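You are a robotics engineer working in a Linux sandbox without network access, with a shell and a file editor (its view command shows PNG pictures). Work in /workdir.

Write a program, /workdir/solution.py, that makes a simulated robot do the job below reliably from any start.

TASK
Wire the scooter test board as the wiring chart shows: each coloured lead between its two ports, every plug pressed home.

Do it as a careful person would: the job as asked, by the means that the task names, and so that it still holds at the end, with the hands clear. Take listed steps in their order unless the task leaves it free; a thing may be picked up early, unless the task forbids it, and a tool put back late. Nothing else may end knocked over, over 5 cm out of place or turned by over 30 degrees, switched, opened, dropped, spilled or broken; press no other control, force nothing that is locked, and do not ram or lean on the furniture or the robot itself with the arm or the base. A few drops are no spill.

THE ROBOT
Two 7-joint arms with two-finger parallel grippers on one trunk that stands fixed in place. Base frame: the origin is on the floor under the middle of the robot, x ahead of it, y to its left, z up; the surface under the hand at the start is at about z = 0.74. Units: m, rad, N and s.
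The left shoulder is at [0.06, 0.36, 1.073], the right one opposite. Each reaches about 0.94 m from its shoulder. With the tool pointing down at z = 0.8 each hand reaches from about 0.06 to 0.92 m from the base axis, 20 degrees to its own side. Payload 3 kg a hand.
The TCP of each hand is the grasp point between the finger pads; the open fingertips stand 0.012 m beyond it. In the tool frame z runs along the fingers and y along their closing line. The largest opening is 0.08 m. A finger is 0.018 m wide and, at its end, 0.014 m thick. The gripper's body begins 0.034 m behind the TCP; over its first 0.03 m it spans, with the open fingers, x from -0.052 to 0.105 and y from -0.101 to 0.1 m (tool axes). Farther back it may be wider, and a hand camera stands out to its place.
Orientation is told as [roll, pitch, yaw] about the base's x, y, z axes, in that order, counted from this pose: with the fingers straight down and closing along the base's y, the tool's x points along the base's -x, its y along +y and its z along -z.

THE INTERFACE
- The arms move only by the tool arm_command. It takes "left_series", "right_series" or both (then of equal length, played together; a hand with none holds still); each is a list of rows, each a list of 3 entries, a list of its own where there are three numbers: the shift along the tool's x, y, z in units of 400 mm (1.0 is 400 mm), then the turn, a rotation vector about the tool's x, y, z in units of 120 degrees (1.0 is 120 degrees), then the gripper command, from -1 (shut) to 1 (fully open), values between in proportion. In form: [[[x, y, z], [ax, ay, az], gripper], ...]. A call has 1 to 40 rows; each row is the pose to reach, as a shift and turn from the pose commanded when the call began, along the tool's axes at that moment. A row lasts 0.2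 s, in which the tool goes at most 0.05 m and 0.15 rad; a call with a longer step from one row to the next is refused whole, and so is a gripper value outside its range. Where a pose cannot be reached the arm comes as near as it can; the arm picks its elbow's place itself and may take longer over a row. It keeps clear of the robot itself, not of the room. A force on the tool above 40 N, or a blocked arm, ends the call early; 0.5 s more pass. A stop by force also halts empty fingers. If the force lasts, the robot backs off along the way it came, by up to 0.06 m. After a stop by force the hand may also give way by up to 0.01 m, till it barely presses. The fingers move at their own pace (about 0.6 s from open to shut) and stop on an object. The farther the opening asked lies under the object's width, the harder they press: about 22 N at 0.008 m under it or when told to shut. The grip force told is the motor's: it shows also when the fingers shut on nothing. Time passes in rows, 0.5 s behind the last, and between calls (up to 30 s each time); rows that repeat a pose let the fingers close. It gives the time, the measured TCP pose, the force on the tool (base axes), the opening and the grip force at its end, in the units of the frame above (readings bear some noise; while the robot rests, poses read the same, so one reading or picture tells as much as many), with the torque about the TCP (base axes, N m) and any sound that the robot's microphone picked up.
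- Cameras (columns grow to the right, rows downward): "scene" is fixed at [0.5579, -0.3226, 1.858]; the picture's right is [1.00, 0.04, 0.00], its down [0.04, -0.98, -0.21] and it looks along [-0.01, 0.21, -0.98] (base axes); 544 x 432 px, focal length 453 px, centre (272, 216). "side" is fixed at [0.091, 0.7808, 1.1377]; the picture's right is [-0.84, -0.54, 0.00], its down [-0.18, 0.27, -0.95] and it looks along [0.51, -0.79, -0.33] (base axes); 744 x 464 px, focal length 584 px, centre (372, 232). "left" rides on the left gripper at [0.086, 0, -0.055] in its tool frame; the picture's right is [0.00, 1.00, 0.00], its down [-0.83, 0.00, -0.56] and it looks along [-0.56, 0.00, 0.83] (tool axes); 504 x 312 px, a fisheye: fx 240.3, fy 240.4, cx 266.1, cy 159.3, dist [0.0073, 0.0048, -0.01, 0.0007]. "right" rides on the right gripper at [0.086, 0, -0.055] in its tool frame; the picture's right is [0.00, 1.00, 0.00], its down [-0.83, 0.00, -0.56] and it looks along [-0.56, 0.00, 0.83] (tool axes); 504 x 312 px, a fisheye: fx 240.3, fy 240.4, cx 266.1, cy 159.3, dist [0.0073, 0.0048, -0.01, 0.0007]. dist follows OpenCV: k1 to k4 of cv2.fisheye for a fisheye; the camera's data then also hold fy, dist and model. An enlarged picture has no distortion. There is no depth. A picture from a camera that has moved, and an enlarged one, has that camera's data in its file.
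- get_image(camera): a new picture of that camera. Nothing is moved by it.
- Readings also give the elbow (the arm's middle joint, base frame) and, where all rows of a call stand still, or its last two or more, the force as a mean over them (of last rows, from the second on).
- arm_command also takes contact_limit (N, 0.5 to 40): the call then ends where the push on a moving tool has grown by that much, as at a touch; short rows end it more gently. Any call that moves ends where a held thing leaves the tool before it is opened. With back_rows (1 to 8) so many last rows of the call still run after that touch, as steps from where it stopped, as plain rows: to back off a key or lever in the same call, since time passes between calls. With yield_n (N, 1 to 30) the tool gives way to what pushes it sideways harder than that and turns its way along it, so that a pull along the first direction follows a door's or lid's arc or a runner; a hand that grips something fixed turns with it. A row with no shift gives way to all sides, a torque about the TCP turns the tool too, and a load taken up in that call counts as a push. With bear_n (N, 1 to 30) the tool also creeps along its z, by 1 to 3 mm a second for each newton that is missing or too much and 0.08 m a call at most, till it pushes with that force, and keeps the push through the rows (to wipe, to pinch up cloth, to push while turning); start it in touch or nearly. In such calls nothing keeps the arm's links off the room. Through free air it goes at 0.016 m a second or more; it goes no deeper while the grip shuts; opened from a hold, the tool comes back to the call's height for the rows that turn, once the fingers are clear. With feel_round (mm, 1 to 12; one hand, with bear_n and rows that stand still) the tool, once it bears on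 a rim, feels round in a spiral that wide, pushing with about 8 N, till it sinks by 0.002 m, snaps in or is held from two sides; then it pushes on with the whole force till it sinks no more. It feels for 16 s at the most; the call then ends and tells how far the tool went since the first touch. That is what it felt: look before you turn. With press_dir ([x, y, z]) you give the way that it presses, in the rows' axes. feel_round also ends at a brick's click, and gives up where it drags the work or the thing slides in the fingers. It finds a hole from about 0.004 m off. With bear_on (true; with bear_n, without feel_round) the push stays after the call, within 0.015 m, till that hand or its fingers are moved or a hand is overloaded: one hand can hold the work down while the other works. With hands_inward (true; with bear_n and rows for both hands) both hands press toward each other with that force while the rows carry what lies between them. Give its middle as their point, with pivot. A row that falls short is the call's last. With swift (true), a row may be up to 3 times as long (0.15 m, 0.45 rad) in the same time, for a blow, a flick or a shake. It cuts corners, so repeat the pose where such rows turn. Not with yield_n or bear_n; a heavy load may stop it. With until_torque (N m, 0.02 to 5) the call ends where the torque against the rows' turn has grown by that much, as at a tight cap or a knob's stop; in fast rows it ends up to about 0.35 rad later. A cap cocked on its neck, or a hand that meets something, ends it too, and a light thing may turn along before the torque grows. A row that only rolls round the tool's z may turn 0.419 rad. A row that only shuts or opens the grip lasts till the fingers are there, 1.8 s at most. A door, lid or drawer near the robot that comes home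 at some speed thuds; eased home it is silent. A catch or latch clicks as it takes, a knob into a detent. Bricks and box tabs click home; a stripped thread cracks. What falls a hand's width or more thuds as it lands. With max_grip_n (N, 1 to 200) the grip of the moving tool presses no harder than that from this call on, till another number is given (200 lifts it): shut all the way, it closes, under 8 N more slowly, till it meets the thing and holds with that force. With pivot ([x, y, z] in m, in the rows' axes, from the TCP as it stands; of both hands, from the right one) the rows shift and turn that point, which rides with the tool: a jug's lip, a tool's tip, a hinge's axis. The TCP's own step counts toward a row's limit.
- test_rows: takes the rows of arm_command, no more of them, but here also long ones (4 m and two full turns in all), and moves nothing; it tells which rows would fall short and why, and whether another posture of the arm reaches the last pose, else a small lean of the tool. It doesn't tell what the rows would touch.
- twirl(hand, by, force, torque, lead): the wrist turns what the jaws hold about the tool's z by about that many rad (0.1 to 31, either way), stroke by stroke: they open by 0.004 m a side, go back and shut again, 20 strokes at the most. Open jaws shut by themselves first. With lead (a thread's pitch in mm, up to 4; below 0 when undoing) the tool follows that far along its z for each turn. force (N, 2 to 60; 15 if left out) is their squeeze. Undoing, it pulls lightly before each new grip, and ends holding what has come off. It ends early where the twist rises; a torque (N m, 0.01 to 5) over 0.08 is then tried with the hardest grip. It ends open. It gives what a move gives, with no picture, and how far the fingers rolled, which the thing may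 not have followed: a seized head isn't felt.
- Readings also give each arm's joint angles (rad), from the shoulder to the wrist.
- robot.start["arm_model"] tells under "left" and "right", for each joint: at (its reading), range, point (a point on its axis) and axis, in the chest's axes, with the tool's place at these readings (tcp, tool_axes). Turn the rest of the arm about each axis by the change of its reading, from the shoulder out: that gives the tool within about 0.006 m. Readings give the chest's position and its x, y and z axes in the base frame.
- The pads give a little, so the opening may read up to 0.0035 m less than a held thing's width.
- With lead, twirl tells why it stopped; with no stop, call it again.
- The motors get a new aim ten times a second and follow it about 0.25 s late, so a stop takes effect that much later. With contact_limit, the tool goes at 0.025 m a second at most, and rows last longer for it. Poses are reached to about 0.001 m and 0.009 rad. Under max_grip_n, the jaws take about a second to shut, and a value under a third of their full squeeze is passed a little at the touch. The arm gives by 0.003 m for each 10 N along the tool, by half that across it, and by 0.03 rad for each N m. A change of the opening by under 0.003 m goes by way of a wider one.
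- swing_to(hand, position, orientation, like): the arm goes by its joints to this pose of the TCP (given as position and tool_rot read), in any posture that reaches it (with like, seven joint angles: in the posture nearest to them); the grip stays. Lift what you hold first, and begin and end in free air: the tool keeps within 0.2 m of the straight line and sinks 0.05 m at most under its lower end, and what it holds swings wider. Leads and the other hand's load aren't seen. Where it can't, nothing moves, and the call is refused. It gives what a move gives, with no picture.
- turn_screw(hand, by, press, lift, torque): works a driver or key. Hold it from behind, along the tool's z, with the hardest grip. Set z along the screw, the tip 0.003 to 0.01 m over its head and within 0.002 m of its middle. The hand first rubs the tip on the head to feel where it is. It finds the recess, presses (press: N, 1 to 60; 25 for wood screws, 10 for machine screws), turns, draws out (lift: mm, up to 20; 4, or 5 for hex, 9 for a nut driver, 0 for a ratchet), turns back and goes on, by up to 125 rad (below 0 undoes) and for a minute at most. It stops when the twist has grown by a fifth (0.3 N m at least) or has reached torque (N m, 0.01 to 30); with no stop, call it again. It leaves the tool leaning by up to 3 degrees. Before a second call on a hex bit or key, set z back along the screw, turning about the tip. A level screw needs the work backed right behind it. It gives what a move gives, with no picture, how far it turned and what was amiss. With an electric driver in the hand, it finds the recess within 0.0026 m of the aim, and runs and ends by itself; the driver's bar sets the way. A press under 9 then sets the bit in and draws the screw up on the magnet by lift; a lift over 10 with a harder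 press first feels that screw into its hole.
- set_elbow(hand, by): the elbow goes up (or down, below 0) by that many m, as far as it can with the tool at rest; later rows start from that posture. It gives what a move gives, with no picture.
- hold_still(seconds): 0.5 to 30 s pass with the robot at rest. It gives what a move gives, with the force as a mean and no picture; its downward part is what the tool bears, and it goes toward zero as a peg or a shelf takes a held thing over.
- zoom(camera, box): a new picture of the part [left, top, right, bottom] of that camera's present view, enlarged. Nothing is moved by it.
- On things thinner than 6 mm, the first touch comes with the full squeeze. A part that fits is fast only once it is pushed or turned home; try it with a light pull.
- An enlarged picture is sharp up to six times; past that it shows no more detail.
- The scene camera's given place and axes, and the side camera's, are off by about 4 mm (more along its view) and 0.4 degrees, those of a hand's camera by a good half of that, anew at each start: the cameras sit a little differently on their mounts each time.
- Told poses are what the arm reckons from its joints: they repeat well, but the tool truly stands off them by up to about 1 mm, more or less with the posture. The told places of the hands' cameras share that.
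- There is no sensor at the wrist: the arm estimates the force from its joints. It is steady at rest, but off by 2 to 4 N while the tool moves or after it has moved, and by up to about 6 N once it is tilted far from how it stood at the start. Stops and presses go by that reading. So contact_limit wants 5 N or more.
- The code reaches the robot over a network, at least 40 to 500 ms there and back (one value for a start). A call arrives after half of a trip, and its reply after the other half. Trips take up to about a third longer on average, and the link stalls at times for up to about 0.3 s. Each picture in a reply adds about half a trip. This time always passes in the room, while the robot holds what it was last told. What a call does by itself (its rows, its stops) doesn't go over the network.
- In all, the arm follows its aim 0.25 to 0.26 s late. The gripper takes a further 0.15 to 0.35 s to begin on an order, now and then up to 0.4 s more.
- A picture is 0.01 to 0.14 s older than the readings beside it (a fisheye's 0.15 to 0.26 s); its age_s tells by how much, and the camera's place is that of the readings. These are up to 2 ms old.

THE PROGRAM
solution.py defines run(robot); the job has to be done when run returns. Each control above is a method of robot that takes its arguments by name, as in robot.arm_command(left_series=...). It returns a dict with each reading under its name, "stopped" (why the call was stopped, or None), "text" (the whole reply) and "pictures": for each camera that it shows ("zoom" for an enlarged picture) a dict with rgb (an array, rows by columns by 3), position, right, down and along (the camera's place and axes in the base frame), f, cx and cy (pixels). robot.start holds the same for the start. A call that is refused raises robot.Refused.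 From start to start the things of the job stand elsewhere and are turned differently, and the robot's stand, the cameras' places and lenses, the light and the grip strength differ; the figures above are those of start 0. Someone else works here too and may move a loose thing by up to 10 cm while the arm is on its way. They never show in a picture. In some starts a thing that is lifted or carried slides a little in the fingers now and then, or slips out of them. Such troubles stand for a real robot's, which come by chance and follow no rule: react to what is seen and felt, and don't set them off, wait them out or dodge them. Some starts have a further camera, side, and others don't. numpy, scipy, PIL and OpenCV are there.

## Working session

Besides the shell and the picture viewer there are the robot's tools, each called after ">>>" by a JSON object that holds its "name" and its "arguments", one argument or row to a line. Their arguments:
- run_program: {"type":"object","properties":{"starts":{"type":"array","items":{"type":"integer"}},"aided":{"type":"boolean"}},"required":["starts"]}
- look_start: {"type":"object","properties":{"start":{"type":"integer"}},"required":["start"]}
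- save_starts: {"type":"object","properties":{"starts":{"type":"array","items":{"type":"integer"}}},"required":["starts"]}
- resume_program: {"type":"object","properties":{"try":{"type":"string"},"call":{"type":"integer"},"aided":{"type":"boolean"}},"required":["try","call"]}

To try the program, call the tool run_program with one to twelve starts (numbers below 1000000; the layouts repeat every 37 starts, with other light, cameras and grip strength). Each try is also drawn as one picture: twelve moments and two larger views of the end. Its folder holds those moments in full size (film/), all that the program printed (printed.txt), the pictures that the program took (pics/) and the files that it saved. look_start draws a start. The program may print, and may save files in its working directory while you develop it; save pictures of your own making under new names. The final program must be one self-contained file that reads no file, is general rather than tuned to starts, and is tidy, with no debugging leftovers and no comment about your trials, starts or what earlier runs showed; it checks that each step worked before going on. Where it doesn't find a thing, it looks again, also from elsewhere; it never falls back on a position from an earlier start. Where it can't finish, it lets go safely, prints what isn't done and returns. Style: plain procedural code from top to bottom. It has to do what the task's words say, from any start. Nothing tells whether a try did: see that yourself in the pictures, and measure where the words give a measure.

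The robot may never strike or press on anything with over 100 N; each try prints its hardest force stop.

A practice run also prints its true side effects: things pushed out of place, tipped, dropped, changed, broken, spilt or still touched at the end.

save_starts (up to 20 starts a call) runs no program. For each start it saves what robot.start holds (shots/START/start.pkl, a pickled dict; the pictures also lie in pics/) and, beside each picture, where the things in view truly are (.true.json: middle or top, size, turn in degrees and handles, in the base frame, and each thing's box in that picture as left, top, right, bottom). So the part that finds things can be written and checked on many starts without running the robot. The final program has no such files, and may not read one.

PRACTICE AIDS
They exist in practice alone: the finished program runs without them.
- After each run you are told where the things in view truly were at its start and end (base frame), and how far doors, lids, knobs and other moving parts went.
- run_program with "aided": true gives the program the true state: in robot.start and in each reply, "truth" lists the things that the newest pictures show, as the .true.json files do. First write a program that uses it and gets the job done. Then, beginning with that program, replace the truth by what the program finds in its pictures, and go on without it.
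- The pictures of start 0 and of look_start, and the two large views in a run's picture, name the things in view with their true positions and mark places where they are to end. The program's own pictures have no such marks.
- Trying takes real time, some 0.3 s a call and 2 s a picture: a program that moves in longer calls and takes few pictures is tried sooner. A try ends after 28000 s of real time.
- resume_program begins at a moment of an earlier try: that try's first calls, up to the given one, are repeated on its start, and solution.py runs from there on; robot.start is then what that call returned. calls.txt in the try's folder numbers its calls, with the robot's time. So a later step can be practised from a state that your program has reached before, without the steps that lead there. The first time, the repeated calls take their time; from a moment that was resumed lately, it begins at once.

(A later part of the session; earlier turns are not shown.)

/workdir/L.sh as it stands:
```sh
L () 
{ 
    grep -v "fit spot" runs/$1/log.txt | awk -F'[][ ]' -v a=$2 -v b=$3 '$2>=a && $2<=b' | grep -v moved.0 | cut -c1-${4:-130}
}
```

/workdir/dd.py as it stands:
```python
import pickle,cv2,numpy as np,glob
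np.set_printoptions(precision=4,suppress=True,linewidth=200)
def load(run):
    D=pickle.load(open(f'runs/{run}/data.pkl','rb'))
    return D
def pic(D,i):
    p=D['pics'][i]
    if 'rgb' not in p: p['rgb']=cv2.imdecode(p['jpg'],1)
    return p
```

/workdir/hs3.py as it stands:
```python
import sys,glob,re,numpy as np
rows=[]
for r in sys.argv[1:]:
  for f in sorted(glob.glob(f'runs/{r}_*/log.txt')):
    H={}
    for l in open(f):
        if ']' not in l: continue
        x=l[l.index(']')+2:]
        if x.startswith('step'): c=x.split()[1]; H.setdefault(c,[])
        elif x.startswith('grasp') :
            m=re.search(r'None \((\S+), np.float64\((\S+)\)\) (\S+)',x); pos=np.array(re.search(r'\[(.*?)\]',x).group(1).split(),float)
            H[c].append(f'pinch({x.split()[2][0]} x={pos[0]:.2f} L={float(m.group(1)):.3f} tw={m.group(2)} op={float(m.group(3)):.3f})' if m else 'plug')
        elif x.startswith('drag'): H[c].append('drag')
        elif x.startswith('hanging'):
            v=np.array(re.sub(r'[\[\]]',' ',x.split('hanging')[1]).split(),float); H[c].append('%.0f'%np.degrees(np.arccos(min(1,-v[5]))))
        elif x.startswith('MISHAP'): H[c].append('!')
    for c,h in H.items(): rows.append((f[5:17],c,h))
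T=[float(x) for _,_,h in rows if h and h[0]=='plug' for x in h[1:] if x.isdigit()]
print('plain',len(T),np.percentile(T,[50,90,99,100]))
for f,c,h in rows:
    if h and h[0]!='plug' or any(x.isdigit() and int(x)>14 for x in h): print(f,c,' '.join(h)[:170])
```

>>> {"name": "run_program", "arguments": {
  "starts": [121,122,125,126,128,130,131,134,135,138,160,156]
}}

```text
start 121: the program ran to its end; ended at 1238 s after 727 calls; force stops 0; side effects: none; picture: runs/026_start121/film.png
truly, at the start (base frame, m): orange patch lead middle [0.564, 0.278, 0.743]; orange plug middle [0.418, 0.262, 0.746], turned -84.0 degrees; orange plug middle [0.711, 0.294, 0.746], turned -84.0 degrees; yellow patch lead middle [0.546, 0.34, 0.743]; yellow plug middle [0.399, 0.342, 0.746], turned -91.0 degrees; yellow plug middle [0.693, 0.338, 0.746], turned -91.0 degrees; purple patch lead middle [0.569, 0.387, 0.743]; purple plug middle [0.422, 0.386, 0.746], turned -89.0 degrees; purple plug middle [0.716, 0.388, 0.746], turned -89.0 degrees; brown patch lead middle [0.542, 0.423, 0.743]; brown plug middle [0.395, 0.418, 0.746], turned -88.0 degrees; brown plug middle [0.689, 0.428, 0.746], turned -88.0 degrees; black patch lead middle [0.592, 0.495, 0.743]; black plug middle [0.445, 0.487, 0.746], turned -87.0 degrees; black plug middle [0.739, 0.503, 0.746], turned -87.0 degrees; green patch lead middle [0.545, -0.217, 0.743]
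truly, at the end (base frame, m): orange patch lead middle [0.594, -0.094, 0.809]; orange plug middle [0.552, -0.114, 0.777], turned -87.0 degrees; orange plug middle [0.552, -0.063, 0.777], turned -97.0 degrees; yellow patch lead middle [0.559, 0.19, 0.817]; yellow plug middle [0.498, 0.202, 0.777], turned -97.0 degrees; yellow plug middle [0.552, 0.211, 0.777], turned -96.0 degrees; purple patch lead middle [0.537, -0.031, 0.822]; purple plug middle [0.497, -0.071, 0.777], turned -86.0 degrees; purple plug middle [0.498, 0.018, 0.777], turned -100.0 degrees; brown patch lead middle [0.59, 0.085, 0.806]; brown plug middle [0.552, 0.048, 0.777], turned -80.0 degrees; brown plug middle [0.551, 0.137, 0.777], turned -101.0 degrees; black patch lead middle [0.563, -0.073, 0.818]; black plug middle [0.498, -0.108, 0.777], turned -95.0 degrees; black plug middle [0.552, -0.026, 0.777], turned -93.0 degrees; green patch lead middle [0.56, -0.081, 0.821]
All leads are wired.

start 122: the program ran to its end; ended at 1251 s after 703 calls; force stops 0; side effects: none; picture: runs/026_start122/film.png
truly, at the start (base frame, m): orange patch lead middle [0.543, 0.234, 0.743]; orange plug middle [0.396, 0.228, 0.746], turned -88.0 degrees; orange plug middle [0.69, 0.24, 0.746], turned -88.0 degrees; yellow patch lead middle [0.546, 0.284, 0.743]; yellow plug middle [0.399, 0.282, 0.746], turned -89.0 degrees; yellow plug middle [0.693, 0.286, 0.746], turned -89.0 degrees; purple patch lead middle [0.568, 0.318, 0.743]; purple plug middle [0.42, 0.316, 0.746], turned -89.0 degrees; purple plug middle [0.715, 0.32, 0.746], turned -89.0 degrees; brown patch lead middle [0.563, 0.412, 0.744]; brown plug middle [0.429, 0.473, 0.746], turned -116.0 degrees; brown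 plug middle [0.7, 0.357, 0.746], turned -109.0 degrees; black patch lead middle [0.587, 0.431, 0.743]; black plug middle [0.448, 0.382, 0.746], turned -68.0 degrees; black plug middle [0.729, 0.466, 0.746], turned -80.0 degrees; green patch lead middle [0.61, -0.249, 0.744]
truly, at the end (base frame, m): orange patch lead middle [0.593, -0.142, 0.806]; orange plug middle [0.552, -0.164, 0.777], turned -84.0 degrees; orange plug middle [0.552, -0.113, 0.777], turned -100.0 degrees; yellow patch lead middle [0.558, 0.139, 0.816]; yellow plug middle [0.498, 0.152, 0.777], turned -89.0 degrees; yellow plug middle [0.552, 0.161, 0.777], turned -98.0 degrees; purple patch lead middle [0.538, -0.082, 0.822]; purple plug middle [0.498, -0.121, 0.777], turned -93.0 degrees; purple plug middle [0.498, -0.032, 0.777], turned -97.0 degrees; brown patch lead middle [0.591, 0.037, 0.815]; brown plug middle [0.551, -0.002, 0.777], turned 71.0 degrees; brown plug middle [0.552, 0.085, 0.777], turned 124.0 degrees; black patch lead middle [0.563, -0.131, 0.824]; black plug middle [0.498, -0.158, 0.777], turned -95.0 degrees; black plug middle [0.552, -0.076, 0.777], turned -93.0 degrees; green patch lead middle [0.558, -0.128, 0.816]
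All leads are wired.

start 125: the program ran to its end; ended at 1172 s after 705 calls; force stops 0; side effects: none; picture: runs/026_start125/film.png
truly, at the start (base frame, m): orange patch lead middle [0.707, 0.225, 0.743]; orange plug middle [0.56, 0.213, 0.746], turned -85.0 degrees; orange plug middle [0.853, 0.236, 0.746], turned -85.0 degrees; yellow patch lead middle [0.686, 0.265, 0.743]; yellow plug middle [0.539, 0.256, 0.746], turned -86.0 degrees; yellow plug middle [0.833, 0.276, 0.746], turned -84.0 degrees; purple patch lead middle [0.754, 0.292, 0.743]; purple plug middle [0.607, 0.304, 0.746], turned -94.0 degrees; purple plug middle [0.901, 0.278, 0.746], turned -95.0 degrees; brown patch lead middle [0.74, 0.415, 0.743]; brown plug middle [0.598, 0.377, 0.746], turned -78.0 degrees; brown plug middle [0.879, 0.463, 0.746], turned -72.0 degrees; black patch lead middle [0.737, 0.428, 0.744]; black plug middle [0.591, 0.447, 0.746], turned -97.0 degrees; black plug middle [0.881, 0.402, 0.746], turned -103.0 degrees; green patch lead middle [0.734, -0.28, 0.743]
truly, at the end (base frame, m): orange patch lead middle [0.742, -0.142, 0.812]; orange plug middle [0.701, -0.164, 0.777], turned -81.0 degrees; orange plug middle [0.701, -0.113, 0.777], turned -101.0 degrees; yellow patch lead middle [0.71, 0.153, 0.802]; yellow plug middle [0.647, 0.152, 0.777], turned -82.0 degrees; yellow plug middle [0.701, 0.161, 0.777], turned -91.0 degrees; purple patch lead middle [0.689, -0.082, 0.823]; purple plug middle [0.648, -0.121, 0.777], turned -97.0 degrees; purple plug middle [0.649, -0.032, 0.777], turned -99.0 degrees; brown patch lead middle [0.742, 0.049, 0.808]; brown plug middle [0.703, -0.002, 0.777], turned -79.0 degrees;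 brown plug middle [0.702, 0.086, 0.777], turned -97.0 degrees; black patch lead middle [0.71, -0.131, 0.824]; black plug middle [0.647, -0.158, 0.777], turned 65.0 degrees; black plug middle [0.703, -0.076, 0.777], turned 129.0 degrees; green patch lead middle [0.709, -0.133, 0.822]
next_step: the right hand closed to 0.0000 m, which is not a cross hold
All leads are wired.

start 126: the program ran to its end; ended at 1350 s after 816 calls; force stops 0; side effects: none; picture: runs/026_start126/film.png
truly, at the start (base frame, m): orange patch lead middle [0.592, 0.241, 0.743]; orange plug middle [0.445, 0.24, 0.746], turned -90.0 degrees; orange plug middle [0.739, 0.241, 0.746], turned -90.0 degrees; yellow patch lead middle [0.565, 0.276, 0.743]; yellow plug middle [0.418, 0.276, 0.746], turned -90.0 degrees; yellow plug middle [0.712, 0.276, 0.746], turned -90.0 degrees; purple patch lead middle [0.552, 0.323, 0.743]; purple plug middle [0.405, 0.313, 0.746], turned -86.0 degrees; purple plug middle [0.699, 0.332, 0.746], turned -86.0 degrees; brown patch lead middle [0.537, 0.413, 0.743]; brown plug middle [0.395, 0.453, 0.746], turned -105.0 degrees; brown plug middle [0.678, 0.373, 0.746], turned -106.0 degrees; black patch lead middle [0.612, 0.435, 0.744]; black plug middle [0.469, 0.397, 0.747], turned -70.0 degrees; black plug middle [0.757, 0.456, 0.746], turned -83.0 degrees; green patch lead middle [0.581, -0.267, 0.743]
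truly, at the end (base frame, m): orange patch lead middle [0.594, -0.145, 0.812]; orange plug middle [0.552, -0.164, 0.777], turned -93.0 degrees; orange plug middle [0.553, -0.113, 0.777], turned -97.0 degrees; yellow patch lead middle [0.554, 0.135, 0.811]; yellow plug middle [0.498, 0.152, 0.777], turned -95.0 degrees; yellow plug middle [0.551, 0.161, 0.777], turned -97.0 degrees; purple patch lead middle [0.537, -0.078, 0.822]; purple plug middle [0.497, -0.121, 0.777], turned -95.0 degrees; purple plug middle [0.497, -0.032, 0.777], turned -96.0 degrees; brown patch lead middle [0.59, 0.04, 0.803]; brown plug middle [0.551, -0.001, 0.777], turned -95.0 degrees; brown plug middle [0.551, 0.087, 0.777], turned -95.0 degrees; black patch lead middle [0.563, -0.123, 0.817]; black plug middle [0.498, -0.159, 0.777], turned -96.0 degrees; black plug middle [0.551, -0.076, 0.777], turned -100.0 degrees; green patch lead middle [0.558, -0.132, 0.822]
next_step: the fingers met something on the way down
next_step: the fingers met something on the way down
next_step: the plug is no longer where it was seen
All leads are wired.

start 128: the program ran to its end; ended at 1133 s after 682 calls; force stops 0; side effects: none; picture: runs/026_start128/film.png
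truly, at the start (base frame, m): orange patch lead middle [0.727, 0.231, 0.743]; orange plug middle [0.58, 0.23, 0.746], turned -90.0 degrees; orange plug middle [0.874, 0.231, 0.746], turned -90.0 degrees; yellow patch lead middle [0.736, 0.275, 0.743]; yellow plug middle [0.588, 0.272, 0.746], turned -89.0 degrees; yellow plug middle [0.883, 0.277, 0.746], turned -89.0 degrees; purple patch lead middle [0.743, 0.324, 0.743]; purple plug middle [0.596, 0.313, 0.746], turned -86.0 degrees; purple plug middle [0.889, 0.336, 0.746], turned -86.0 degrees; brown patch lead middle [0.689, 0.367, 0.743]; brown plug middle [0.542, 0.362, 0.746], turned -88.0 degrees; brown plug middle [0.837, 0.372, 0.746], turned -88.0 degrees; black patch lead middle [0.689, 0.421, 0.743]; black plug middle [0.543, 0.408, 0.746], turned -85.0 degrees; black plug middle [0.836, 0.435, 0.746], turned -85.0 degrees; green patch lead middle [0.733, -0.28, 0.743]
truly, at the end (base frame, m): orange patch lead middle [0.742, -0.145, 0.812]; orange plug middle [0.701, -0.163, 0.777], turned -87.0 degrees; orange plug middle [0.702, -0.113, 0.777], turned -101.0 degrees; yellow patch lead middle [0.71, 0.152, 0.802]; yellow plug middle [0.647, 0.152, 0.777], turned -83.0 degrees; yellow plug middle [0.701, 0.161, 0.777], turned -92.0 degrees; purple patch lead middle [0.688, -0.082, 0.823]; purple plug middle [0.648, -0.121, 0.777], turned -86.0 degrees; purple plug middle [0.649, -0.032, 0.777], turned -100.0 degrees; brown patch lead middle [0.742, 0.053, 0.804]; brown plug middle [0.703, -0.002, 0.777], turned -77.0 degrees; brown plug middle [0.701, 0.086, 0.777], turned -95.0 degrees; black patch lead middle [0.711, -0.13, 0.825]; black plug middle [0.648, -0.158, 0.777], turned -80.0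 degrees; black plug middle [0.701, -0.076, 0.777], turned -111.0 degrees; green patch lead middle [0.708, -0.134, 0.824]
All leads are wired.

start 130: the program ran to its end; ended at 1204 s after 744 calls; force stops 0; side effects: none; picture: runs/026_start130/film.png
truly, at the start (base frame, m): orange patch lead middle [0.692, 0.237, 0.743]; orange plug middle [0.545, 0.238, 0.746], turned -90.0 degrees; orange plug middle [0.839, 0.236, 0.746], turned -91.0 degrees; yellow patch lead middle [0.762, 0.259, 0.743]; yellow plug middle [0.615, 0.276, 0.746], turned -98.0 degrees; yellow plug middle [0.908, 0.243, 0.746], turned -97.0 degrees; purple patch lead middle [0.697, 0.306, 0.744]; purple plug middle [0.552, 0.29, 0.746], turned -90.0 degrees; purple plug middle [0.836, 0.352, 0.747], turned -64.0 degrees; brown patch lead middle [0.761, 0.323, 0.744]; brown plug middle [0.617, 0.345, 0.746], turned -101.0 degrees; brown plug middle [0.908, 0.31, 0.746], turned -96.0 degrees; black patch lead middle [0.725, 0.461, 0.743]; black plug middle [0.579, 0.479, 0.746], turned -97.0 degrees; black plug middle [0.871, 0.442, 0.746], turned -97.0 degrees; green patch lead middle [0.707, -0.262, 0.743]
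truly, at the end (base frame, m): orange patch lead middle [0.744, -0.145, 0.814]; orange plug middle [0.702, -0.164, 0.777], turned -89.0 degrees; orange plug middle [0.703, -0.113, 0.777], turned -96.0 degrees; yellow patch lead middle [0.708, 0.15, 0.798]; yellow plug middle [0.649, 0.152, 0.777], turned 58.0 degrees; yellow plug middle [0.701, 0.161, 0.777], turned 121.0 degrees; purple patch lead middle [0.688, -0.081, 0.822]; purple plug middle [0.648, -0.121, 0.777], turned -89.0 degrees; purple plug middle [0.648, -0.032, 0.777], turned -100.0 degrees; brown patch lead middle [0.742, 0.05, 0.814]; brown plug middle [0.703, -0.002, 0.777], turned -96.0 degrees; brown plug middle [0.701, 0.086, 0.777], turned -82.0 degrees; black patch lead middle [0.713, -0.131, 0.825]; black plug middle [0.648, -0.158, 0.777], turned -91.0 degrees; black plug middle [0.703, -0.076, 0.777], turned -99.0 degrees; green patch lead middle [0.709, -0.134, 0.824]
All leads are wired.

start 131: the program ran to its end; ended at 1158 s after 714 calls; force stops 0; side effects: none; picture: runs/026_start131/film.png
truly, at the start (base frame, m): orange patch lead middle [0.59, 0.173, 0.743]; orange plug middle [0.443, 0.165, 0.746], turned -87.0 degrees; orange plug middle [0.737, 0.181, 0.746], turned -87.0 degrees; yellow patch lead middle [0.627, 0.222, 0.743]; yellow plug middle [0.479, 0.225, 0.746], turned -91.0 degrees; yellow plug middle [0.774, 0.218, 0.746], turned -91.0 degrees; purple patch lead middle [0.653, 0.275, 0.743]; purple plug middle [0.506, 0.276, 0.746], turned -90.0 degrees; purple plug middle [0.8, 0.273, 0.746], turned -90.0 degrees; brown patch lead middle [0.64, 0.366, 0.743]; brown plug middle [0.499, 0.407, 0.746], turned -102.0 degrees;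 brown plug middle [0.782, 0.326, 0.746], turned -103.0 degrees; black patch lead middle [0.6, 0.386, 0.744]; black plug middle [0.461, 0.341, 0.746], turned -76.0 degrees; black plug middle [0.738, 0.43, 0.746], turned -78.0 degrees; green patch lead middle [0.596, -0.327, 0.743]
truly, at the end (base frame, m): orange patch lead middle [0.642, -0.193, 0.81]; orange plug middle [0.602, -0.213, 0.777], turned -83.0 degrees; orange plug middle [0.602, -0.163, 0.777], turned -101.0 degrees; yellow patch lead middle [0.609, 0.088, 0.815]; yellow plug middle [0.548, 0.102, 0.777], turned -94.0 degrees; yellow plug middle [0.602, 0.111, 0.777], turned -97.0 degrees; purple patch lead middle [0.588, -0.132, 0.821]; purple plug middle [0.547, -0.17, 0.777], turned -92.0 degrees; purple plug middle [0.549, -0.082, 0.777], turned -95.0 degrees; brown patch lead middle [0.643, -0.013, 0.812]; brown plug middle [0.602, -0.051, 0.777], turned -89.0 degrees; brown plug middle [0.602, 0.037, 0.777], turned -97.0 degrees; black patch lead middle [0.611, -0.19, 0.819]; black plug middle [0.548, -0.208, 0.777], turned 123.0 degrees; black plug middle [0.602, -0.126, 0.777], turned 68.0 degrees; green patch lead middle [0.611, -0.183, 0.819]
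All leads are wired.

start 134: the program ran to its end; ended at 1194 s after 722 calls; force stops 0; side effects: none; picture: runs/026_start134/film.png
truly, at the start (base frame, m): orange patch lead middle [0.573, 0.332, 0.743]; orange plug middle [0.426, 0.321, 0.746], turned -86.0 degrees; orange plug middle [0.72, 0.343, 0.746], turned -86.0 degrees; yellow patch lead middle [0.558, 0.389, 0.743]; yellow plug middle [0.411, 0.393, 0.746], turned -92.0 degrees; yellow plug middle [0.705, 0.385, 0.746], turned -92.0 degrees; purple patch lead middle [0.608, 0.436, 0.743]; purple plug middle [0.461, 0.439, 0.746], turned -91.0 degrees; purple plug middle [0.755, 0.433, 0.746], turned -91.0 degrees; brown patch lead middle [0.565, 0.478, 0.743]; brown plug middle [0.417, 0.478, 0.746], turned -90.0 degrees; brown plug middle [0.712, 0.478, 0.746], turned -90.0 degrees; black patch lead middle [0.548, 0.517, 0.743]; black plug middle [0.401, 0.51, 0.746], turned -87.0 degrees; black plug middle [0.695, 0.523, 0.746], turned -87.0 degrees; green patch lead middle [0.584, -0.17, 0.743]
truly, at the end (base frame, m): orange patch lead middle [0.593, -0.044, 0.813]; orange plug middle [0.551, -0.064, 0.777], turned -82.0 degrees; orange plug middle [0.553, -0.013, 0.777], turned -101.0 degrees; yellow patch lead middle [0.562, 0.252, 0.803]; yellow plug middle [0.498, 0.252, 0.777], turned -80.0 degrees; yellow plug middle [0.552, 0.261, 0.777], turned -96.0 degrees; purple patch lead middle [0.538, 0.018, 0.823]; purple plug middle [0.498, -0.021, 0.777], turned -83.0 degrees; purple plug middle [0.498, 0.068, 0.777], turned -101.0 degrees; brown patch lead middle [0.593, 0.137, 0.814]; brown plug middle [0.552, 0.098, 0.777], turned -87.0 degrees; brown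 plug middle [0.552, 0.186, 0.777], turned -100.0 degrees; black patch lead middle [0.562, -0.028, 0.826]; black plug middle [0.498, -0.059, 0.777], turned -88.0 degrees; black plug middle [0.551, 0.024, 0.777], turned -101.0 degrees; green patch lead middle [0.558, -0.033, 0.824]
All leads are wired.

start 135: the program ran to its end; ended at 1143 s after 710 calls; force stops 0; side effects: none; picture: runs/026_start135/film.png
truly, at the start (base frame, m): orange patch lead middle [0.634, 0.211, 0.743]; orange plug middle [0.487, 0.21, 0.746], turned -90.0 degrees; orange plug middle [0.781, 0.212, 0.746], turned -90.0 degrees; yellow patch lead middle [0.616, 0.29, 0.743]; yellow plug middle [0.469, 0.292, 0.746], turned -91.0 degrees; yellow plug middle [0.763, 0.288, 0.746], turned -91.0 degrees; purple patch lead middle [0.594, 0.334, 0.743]; purple plug middle [0.447, 0.335, 0.746], turned -90.0 degrees; purple plug middle [0.741, 0.333, 0.746], turned -90.0 degrees; brown patch lead middle [0.606, 0.424, 0.743]; brown plug middle [0.468, 0.375, 0.746], turned -72.0 degrees; brown plug middle [0.746, 0.462, 0.746], turned -82.0 degrees; black patch lead middle [0.575, 0.415, 0.748]; black plug middle [0.434, 0.461, 0.746], turned 68.0 degrees; black plug middle [0.719, 0.381, 0.746], turned 82.0 degrees; green patch lead middle [0.619, -0.261, 0.743]
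truly, at the end (base frame, m): orange patch lead middle [0.644, -0.144, 0.813]; orange plug middle [0.602, -0.164, 0.777], turned -87.0 degrees; orange plug middle [0.603, -0.113, 0.777], turned -98.0 degrees; yellow patch lead middle [0.607, 0.138, 0.817]; yellow plug middle [0.548, 0.152, 0.777], turned -92.0 degrees; yellow plug middle [0.602, 0.161, 0.777], turned -100.0 degrees; purple patch lead middle [0.589, -0.081, 0.822]; purple plug middle [0.548, -0.121, 0.777], turned -86.0 degrees; purple plug middle [0.548, -0.032, 0.777], turned -101.0 degrees; brown patch lead middle [0.642, 0.037, 0.812]; brown plug middle [0.602, -0.002, 0.777], turned -84.0 degrees; brown plug middle [0.601, 0.086, 0.777], turned -101.0 degrees; black patch lead middle [0.611, -0.129, 0.824]; black plug middle [0.548, -0.158, 0.777], turned 59.0 degrees; black plug middle [0.602, -0.076, 0.777], turned 136.0 degrees; green patch lead middle [0.61, -0.132, 0.821]
All leads are wired.

start 138: the program ran to its end; ended at 1121 s after 658 calls; force stops 0; side effects: none; picture: runs/026_start138/film.png
truly, at the start (base frame, m): orange patch lead middle [0.576, 0.13, 0.743]; orange plug middle [0.428, 0.132, 0.746], turned -91.0 degrees; orange plug middle [0.723, 0.127, 0.746], turned -91.0 degrees; yellow patch lead middle [0.6, 0.179, 0.743]; yellow plug middle [0.453, 0.178, 0.746], turned -90.0 degrees; yellow plug middle [0.747, 0.18, 0.746], turned -89.0 degrees; purple patch lead middle [0.58, 0.23, 0.743]; purple plug middle [0.433, 0.231, 0.746], turned -90.0 degrees; purple plug middle [0.728, 0.23, 0.746], turned -90.0 degrees; brown patch lead middle [0.537, 0.198, 0.743]; brown plug middle [0.39, 0.197, 0.746], turned -91.0 degrees; brown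 plug middle [0.684, 0.196, 0.746], turned -93.0 degrees; black patch lead middle [0.536, 0.338, 0.743]; black plug middle [0.389, 0.341, 0.746], turned -91.0 degrees; black plug middle [0.683, 0.336, 0.746], turned -91.0 degrees; green patch lead middle [0.613, -0.38, 0.743]
truly, at the end (base frame, m): orange patch lead middle [0.593, -0.248, 0.811]; orange plug middle [0.552, -0.263, 0.777], turned -99.0 degrees; orange plug middle [0.552, -0.213, 0.777], turned -90.0 degrees; yellow patch lead middle [0.557, 0.037, 0.818]; yellow plug middle [0.498, 0.052, 0.777], turned -89.0 degrees; yellow plug middle [0.552, 0.061, 0.777], turned -99.0 degrees; purple patch lead middle [0.539, -0.182, 0.823]; purple plug middle [0.498, -0.221, 0.777], turned -87.0 degrees; purple plug middle [0.498, -0.132, 0.777], turned -100.0 degrees; brown patch lead middle [0.592, -0.064, 0.814]; brown plug middle [0.552, -0.102, 0.777], turned -91.0 degrees; brown plug middle [0.552, -0.014, 0.777], turned -93.0 degrees; black patch lead middle [0.563, -0.229, 0.825]; black plug middle [0.498, -0.258, 0.777], turned -87.0 degrees; black plug middle [0.552, -0.176, 0.777], turned -99.0 degrees; green patch lead middle [0.559, -0.232, 0.821]
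All leads are wired.

start 160: the program ran to its end; ended at 1320 s after 703 calls; force stops 0; side effects: none; picture: runs/026_start160/film.png
truly, at the start (base frame, m): orange patch lead middle [0.612, 0.189, 0.743]; orange plug middle [0.464, 0.191, 0.746], turned -91.0 degrees; orange plug middle [0.759, 0.187, 0.746], turned -91.0 degrees; yellow patch lead middle [0.606, 0.234, 0.743]; yellow plug middle [0.458, 0.239, 0.746], turned -92.0 degrees; yellow plug middle [0.753, 0.23, 0.746], turned -92.0 degrees; purple patch lead middle [0.608, 0.282, 0.743]; purple plug middle [0.46, 0.283, 0.746], turned -90.0 degrees; purple plug middle [0.755, 0.281, 0.746], turned -90.0 degrees; brown patch lead middle [0.614, 0.315, 0.743]; brown plug middle [0.467, 0.315, 0.746], turned -90.0 degrees; brown plug middle [0.761, 0.315, 0.746], turned -90.0 degrees; black patch lead middle [0.626, 0.373, 0.743]; black plug middle [0.479, 0.377, 0.746], turned -91.0 degrees; black plug middle [0.773, 0.37, 0.746], turned -91.0 degrees; green patch lead middle [0.606, -0.326, 0.743]
truly, at the end (base frame, m): orange patch lead middle [0.644, -0.195, 0.813]; orange plug middle [0.602, -0.214, 0.777], turned -95.0 degrees; orange plug middle [0.603, -0.163, 0.777], turned -95.0 degrees; yellow patch lead middle [0.606, 0.087, 0.815]; yellow plug middle [0.548, 0.102, 0.777], turned -90.0 degrees; yellow plug middle [0.601, 0.111, 0.777], turned -100.0 degrees; purple patch lead middle [0.587, -0.133, 0.823]; purple plug middle [0.547, -0.171, 0.777], turned -92.0 degrees; purple plug middle [0.548, -0.082, 0.777], turned -96.0 degrees; brown patch lead middle [0.642, -0.013, 0.809]; brown plug middle [0.602, -0.052, 0.777], turned -95.0 degrees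; brown plug middle [0.602, 0.037, 0.777], turned -93.0 degrees; black patch lead middle [0.612, -0.18, 0.826]; black plug middle [0.547, -0.209, 0.777], turned -87.0 degrees; black plug middle [0.602, -0.126, 0.777], turned -103.0 degrees; green patch lead middle [0.609, -0.183, 0.823]
All leads are wired.

start 156: the program ran to its end; ended at 1162 s after 717 calls; force stops 0; side effects: none; picture: runs/026_start156/film.png
truly, at the start (base frame, m): orange patch lead middle [0.701, 0.13, 0.743]; orange plug middle [0.554, 0.143, 0.746], turned -95.0 degrees; orange plug middle [0.848, 0.117, 0.746], turned -95.0 degrees; yellow patch lead middle [0.639, 0.179, 0.743]; yellow plug middle [0.492, 0.176, 0.746], turned -89.0 degrees; yellow plug middle [0.786, 0.183, 0.746], turned -89.0 degrees; purple patch lead middle [0.698, 0.232, 0.743]; purple plug middle [0.551, 0.23, 0.746], turned -89.0 degrees; purple plug middle [0.845, 0.234, 0.746], turned -89.0 degrees; brown patch lead middle [0.696, 0.279, 0.743]; brown plug middle [0.549, 0.275, 0.746], turned -88.0 degrees; brown plug middle [0.843, 0.284, 0.746], turned -88.0 degrees; black patch lead middle [0.646, 0.342, 0.743]; black plug middle [0.5, 0.323, 0.746], turned -83.0 degrees; black plug middle [0.792, 0.361, 0.746], turned -83.0 degrees; green patch lead middle [0.703, -0.361, 0.743]
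truly, at the end (base frame, m): orange patch lead middle [0.691, -0.243, 0.803]; orange plug middle [0.652, -0.263, 0.777], turned -92.0 degrees; orange plug middle [0.651, -0.213, 0.777], turned -96.0 degrees; yellow patch lead middle [0.654, 0.037, 0.819]; yellow plug middle [0.597, 0.052, 0.777], turned -95.0 degrees; yellow plug middle [0.651, 0.061, 0.777], turned -96.0 degrees; purple patch lead middle [0.637, -0.181, 0.822]; purple plug middle [0.598, -0.221, 0.777], turned -92.0 degrees; purple plug middle [0.598, -0.131, 0.777], turned -96.0 degrees; brown patch lead middle [0.691, -0.064, 0.804]; brown plug middle [0.652, -0.102, 0.777], turned -92.0 degrees; brown plug middle [0.651, -0.013, 0.777], turned -98.0 degrees; black patch lead middle [0.662, -0.223, 0.815]; black plug middle [0.598, -0.259, 0.777], turned -89.0 degrees; black plug middle [0.651, -0.176, 0.777], turned -102.0 degrees; green patch lead middle [0.659, -0.231, 0.818]
All leads are wired.
```

```bash
cd /workdir; python3 hs3.py 026; grep -H "MISHAP\|leant\|heard: pop\|press again" runs/026_*/log.txt | cut -c1-200; . L.sh; n=$(grep -m1 MISHAP runs/026_start125/log.txt | tr -d '[' | cut -d' ' -f1); L 026_start125 $((n-22)) $((n+25)) 170
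```

```text
plain 114 [ 4.  12.7 16.  16. ]
026_start121 blue pinch(r x=0.11 L=0.234 tw=-90.0 op=0.013) 3 25
026_start121 green plug 6 15
026_start122 brown pinch(l x=-0.06 L=0.261 tw=90.0 op=0.013) drag plug 1
026_start125 green plug 5 16
026_start126 blue pinch(r x=-0.02 L=0.225 tw=90.0 op=0.023) drag pinch(r x=-0.04 L=0.213 tw=90.0 op=0.013) drag pinch(r x=-0.07 L=0.237 tw=90.0 op=0.013) ! pinch(r x=-0.07 L=0.237 tw=90.0 
026_start126 green plug 5 16
026_start130 blue pinch(r x=0.01 L=0.201 tw=90.0 op=0.013) drag pinch(r x=-0.04 L=0.255 tw=90.0 op=0.013) drag plug 4
026_start130 yellow pinch(l x=0.00 L=0.237 tw=90.0 op=0.013) drag plug 5 4
026_start130 black pinch(l x=-0.05 L=0.249 tw=90.0 op=0.013) drag plug 5
026_start131 blue pinch(r x=-0.06 L=0.261 tw=90.0 op=0.033) drag plug 2
026_start131 green plug 5 16
026_start134 blue pinch(r x=-0.00 L=0.201 tw=90.0 op=0.013) drag pinch(r x=-0.03 L=0.207 tw=90.0 op=0.023) drag plug 4
026_start135 green pinch(r x=-0.05 L=0.249 tw=90.0 op=0.023) drag plug 7 15
026_start135 red pinch(r x=0.01 L=0.207 tw=90.0 op=0.013) drag pinch(r x=-0.06 L=0.255 tw=90.0 op=0.013) drag plug 3
026_start156 blue pinch(r x=0.11 L=0.270 tw=-90.0 op=0.013) 4 8
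026_start160 blue pinch(r x=0.13 L=0.258 tw=-90.0 op=0.013) 3 18
runs/026_start125/log.txt:[365 594s 1293r] MISHAP white the right hand closed to 0.0000 m, which is not a cross hold
runs/026_start126/log.txt:[529 873s 1852r] MISHAP blue the fingers met something on the way down
runs/026_start126/log.txt:[546 900s 1902r] MISHAP blue the fingers met something on the way down
runs/026_start126/log.txt:[575 946s 1996r] MISHAP blue the plug is no longer where it was seen
[343 560s 1228r] in hand right [-0.4516  8.8354] 99.9 deg 0.0117
[344 563s 1233r] step white {'left': None, 'right': 'cross'} [1, 11]
[349 570s 1252r] fit cross white 0.65 [0.71 0.5  0.91] moved [-0.4  2.5  1.3] 3 deg 
[349 570s 1252r] in hand right [-3.1166  9.8142] 103.2 deg 0.0117
[351 575s 1257r] in hand left [ 0.6572 23.0339] 0.2 deg 0.012
[353 577s 1261r] step white {'left': 'along', 'right': None} [1, 11]
[361 586s 1281r] fit hang white 1.01 [1.02 1.05] moved [-3.8 -3.9  1.2] 3 deg 
[362 586s 1285r] fit hang2 white 0.87 [0.99 0.78] moved [-0.5 -0.6  0.1] 1 deg 
[362 586s 1285r] hanging [ 0.0032 -0.0098 -0.0003] [-0.0362 -0.0537 -0.9979]
[365 594s 1293r] MISHAP white the right hand closed to 0.0000 m, which is not a cross hold
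[370 602s 1311r] swing [-0.127, -0.222, 0.141, 2.283, 0.033, 1.079, -0.009]
[370 602s 1311r] step white {'left': 'along', 'right': None} [1, 11]
[378 613s 1338r] fit hang white 0.48 [0.74 0.34] moved [14.7 10.7  2.2] 13 deg 
[378 613s 1338r] fit hang white 1.32 [1.38 1.3 ] moved [-0.7 11.8 -0.8] 2 deg 
[379 613s 1341r] fit hang2 white 1.41 [1.29 1.53] moved [ 0.1 -0.1 -0.1] 1 deg 
[379 613s 1341r] hanging [-0.0033  0.0117 -0.0014] [-0.0096 -0.0604 -0.9981]
[383 622s 1352r] in hand right [0.664  3.9768] 104.0 deg 0.0118
[383 622s 1352r] step white {'left': 'along', 'right': 'cross'} [1, 11]
[386 628s 1369r] fit along white 0.77 [1.04 0.62] moved [-0.8  0.6 -2.6] 1 deg 
[386 628s 1369r] in hand left [ 1.4266 25.6015] -0.6 deg 0.012
[387 628s 1372r] socket 1 [0.1785 0.5613]
[389 634s 1393r]     stopped in row 8 (left hand): it sank and bears again, or is held from two sides; the commanded pose is now th ['the left tool went since the first t
[390 637s 1403r] insert 1 [ 1.0883 -0.0411 -0.2663] [-8.1, 3.7, 24.2] snap [True, False]
```

```bash
cd /workdir; . L.sh; n=$(grep -m1 MISHAP runs/026_start126/log.txt | tr -d '[' | cut -d' ' -f1); L 026_start126 $((n-12)) $((n+85)) 190; cat ins.py
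```

```text
[517 851s 1813r] spot blue 2.00 1.11 27.3 43 [ 0.1703 -0.3738 -0.0177]
[517 851s 1814r] plug cost 6.47
[517 851s 1814r] pinch cost 2.54
[520 858s 1822r] step blue {'left': None, 'right': None} [3, 5]
[523 861s 1832r] spot blue 2.07 1.14 26.7 43 [-0.1312 -0.3687 -0.0176]
[524 861s 1836r] spot blue 1.91 1.11 26.8 43 [ 0.1707 -0.3737 -0.0179]
[524 861s 1837r] plug cost 6.63
[524 861s 1838r] pinch cost 2.49
[524 861s 1838r] grasp blue right 2.49 [-0.0689 -0.3263 -0.0115] None (0.23700000000000002, np.float64(90.0)) 0.013
[526 868s 1844r] cable blue 0.92 [-0.      0.0005  0.    ]
[529 873s 1852r]     stopped in row 11 (right hand): the force on the tool changed by as much as was asked; the commanded pose now  [] ('right', [0.459, -0.3477, 0.7561], [-0.9, 0.4, 2.7], 0
[529 873s 1852r] down 0.0032 [-0.9, 0.4, 2.7]
[529 873s 1852r] MISHAP blue the fingers met something on the way down
[537 884s 1874r] step blue {'left': None, 'right': None} [3, 5]
[540 888s 1882r] spot blue 2.07 1.13 27.0 43 [-0.1319 -0.3694 -0.017 ]
[541 888s 1885r] spot blue 1.87 1.11 27.1 43 [ 0.171  -0.3733 -0.0179]
[541 888s 1886r] plug cost 5.36
[541 888s 1886r] pinch cost 3.81
[541 888s 1886r] grasp blue right 3.81 [-0.0686 -0.3277 -0.0115] None (0.23700000000000002, np.float64(90.0)) 0.013
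[543 893s 1894r] cable blue 0.92 [ 0.     -0.0005 -0.    ]
[546 900s 1902r]     stopped in row 12 (right hand): the force on the tool changed by as much as was asked; the commanded pose now  [] ('right', [0.4594, -0.3499, 0.7561], [-1.4, 1.0, 3.5], 
[546 900s 1902r] down 0.0032 [-1.4, 1.0, 3.5]
[546 900s 1902r] MISHAP blue the fingers met something on the way down
[554 910s 1920r] step blue {'left': None, 'right': None} [3, 5]
[557 913s 1929r] spot blue 2.05 1.14 26.8 43 [-0.1325 -0.3704 -0.0172]
[558 913s 1931r] spot blue 1.93 1.14 26.9 43 [ 0.1708 -0.3731 -0.0175]
[558 913s 1932r] plug cost 5.30
[558 913s 1932r] pinch cost 3.20
[558 913s 1932r] grasp blue right 3.20 [-0.0444 -0.3342 -0.0115] None (0.213, np.float64(90.0)) 0.013
[560 919s 1937r] cable blue 0.94 [ 0.0001  0.0005 -0.    ]
[563 925s 1943r]     stopped in row 12 (right hand): the force on the tool changed by as much as was asked; the commanded pose now  [] ('right', [0.4838, -0.3551, 0.7553], [-0.5, -0.7, 1.5],
[563 925s 1943r] down 0.0024 [-0.5, -0.7, 1.5]
[565 927s 1947r] drag 0.46 [-0.0397 -0.298  -0.0115]
[568 934s 1963r] step blue {'left': None, 'right': None} [3, 5]
[571 938s 1975r] spot blue 1.64 0.54 0.0 1 [ 0.029  -0.3584 -0.0227]
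[572 938s 1979r] spot blue 1.49 0.65 17.6 28 [ 0.1705 -0.4227 -0.0177]
[573 938s 1985r] spot blue 1.42 0.77 3.7 10 [ 0.1728 -0.4257 -0.0187]
[573 938s 1985r] plug cost 0.19
[573 938s 1985r] grasp blue right 0.19 [ 0.1716 -0.424  -0.0086] 10 None 0.022
[575 946s 1996r] fit table blue 0.42 [0.83 0.05] moved [ 1.7 -0.6 -2. ] 1 deg 
[575 946s 1996r] MISHAP blue the plug is no longer where it was seen
[584 959s 2008r] swing [0.012, -0.719, 0.01, 2.691, 0.01, 1.168, 0.014]
[584 959s 2008r] step blue {'left': None, 'right': None} [3, 5]
[587 962s 2016r] spot blue 2.06 1.24 26.0 43 [ 0.0326 -0.3505 -0.0175]
[588 962s 2020r] spot blue 1.50 1.13 25.3 43 [ 0.1924 -0.244  -0.0187]
[588 962s 2020r] plug cost 3.00
[588 962s 2021r] pinch cost 0.28
[588 962s 2021r] grasp blue right 0.28 [ 0.0797 -0.3748 -0.0115] None (0.261, np.float64(90.0)) 0.013
[590 969s 2027r] cable blue 0.91 [-0.0004 -0.0009  0.    ]
[593 975s 2032r] down -0.0003 [-1.4, -0.8, 3.9]
[594 976s 2034r] drag 0.95 [-0.0192 -0.3787 -0.0115]
[597 984s 2046r] step blue {'left': None, 'right': None} [3, 5]
[600 986s 2053r] spot blue 2.14 1.40 25.2 43 [-0.0731 -0.3861 -0.0174]
[601 986s 2056r] spot blue 1.59 1.29 25.0 43 [ 0.1851 -0.2523 -0.0173]
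[601 986s 2057r] plug cost 0.02
[601 986s 2057r] grasp blue right 0.02 [-0.0745 -0.3862 -0.0092] 10 None 0.022
[603 992s 2062r] fit table blue 0.96 [0.78 1.23] moved [-0.2  1.6  0.5] 0 deg 
[606 998s 2067r] down -0.0001 [-0.3, -0.6, -0.1]
[607 999s 2069r] in hand right [-0.1029  8.0088] 100.1 deg 0.0117
[608 1003s 2076r] step blue {'left': None, 'right': 'cross'} [3, 5]
[610 1007s 2085r]     None ['left hand out of reach, approached as far as the arm can: row 1'] ('left', [0.472, 0.109, 1.2192], [-2.8, -1.0, 0.0], 0.0398, [0.354, -0.421, -0.073, 2.325, 1.00
[610 1007s 2085r] elbow left [0.0109, 0.3841, 1.3951]
[614 1011s 2095r] fit cross blue 0.93 [1.06 0.82 0.92] moved [-0.1 -0.   0.1] 0 deg 
[614 1011s 2095r] in hand right [-0.1712  7.8946] 100.4 deg 0.0117
import re,glob,sys,numpy as np
from dd import load
np.set_printoptions(precision=1,suppress=True,linewidth=200)
sys.path.insert(0,'.'); import solution as S
rows=[]
for run in sorted(glob.glob(f'runs/{sys.argv[1]}_start*')):
    b=load(run[5:])['state']['board']; ih=so=None
    for l in open(run+'/log.txt'):
        if 'in hand' in l: m=re.search(r'in hand (\w+) \[(.*?)\] (\S+) deg',l); ih=(m[1],np.array(m[2].split(),float),float(m[3]))
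        if '] socket' in l: m=re.search(r'\[([^\[]*)\]\s*$',l); so=np.array(m[1].split(),float) if m and 'None' not in l else np.zeros(2)
        if '] insert' in l:
            m=re.search(r'insert (\d+) \[(.*?)\] \[(.*?)\] (\w+)',l); p=int(m[1]); r=(b+S.PORTS[p]-S.SHOULDER[ih[0]])[:2]
            rows.append((ih[0],np.linalg.norm(r),run[14:],p,ih[1][0],ih[2],so,np.array(m[2].split(),float),np.array(eval(m[3])),m[4]))
for h in ('left','right'):
  for lo,hi in ((0,.52),(.52,.58),(.58,.64),(.64,.7),(.7,.9)):
    R=[r for r in rows if r[0]==h and lo<r[1]<=hi]
    if R: print(h,lo,len(R),'fail',sum(r[9]!='snap' for r in R),'inhand %.1f±%.1f'%(np.mean([r[4] for r in R]),np.std([r[4] for r in R])),'lean %.1f'%np.mean([r[5] for r in R]),'socket',np.mean([r[6] for r in R],0),'end',np.mean([r[7] for r in R],0),'±',np.std([r[7] for r in R],0),'F',np.mean([r[8] for r in R],0))
if len(sys.argv)>2:
  for r in rows:
    if r[0]==sys.argv[2] and r[1]>float(sys.argv[3]): print(*r)
```

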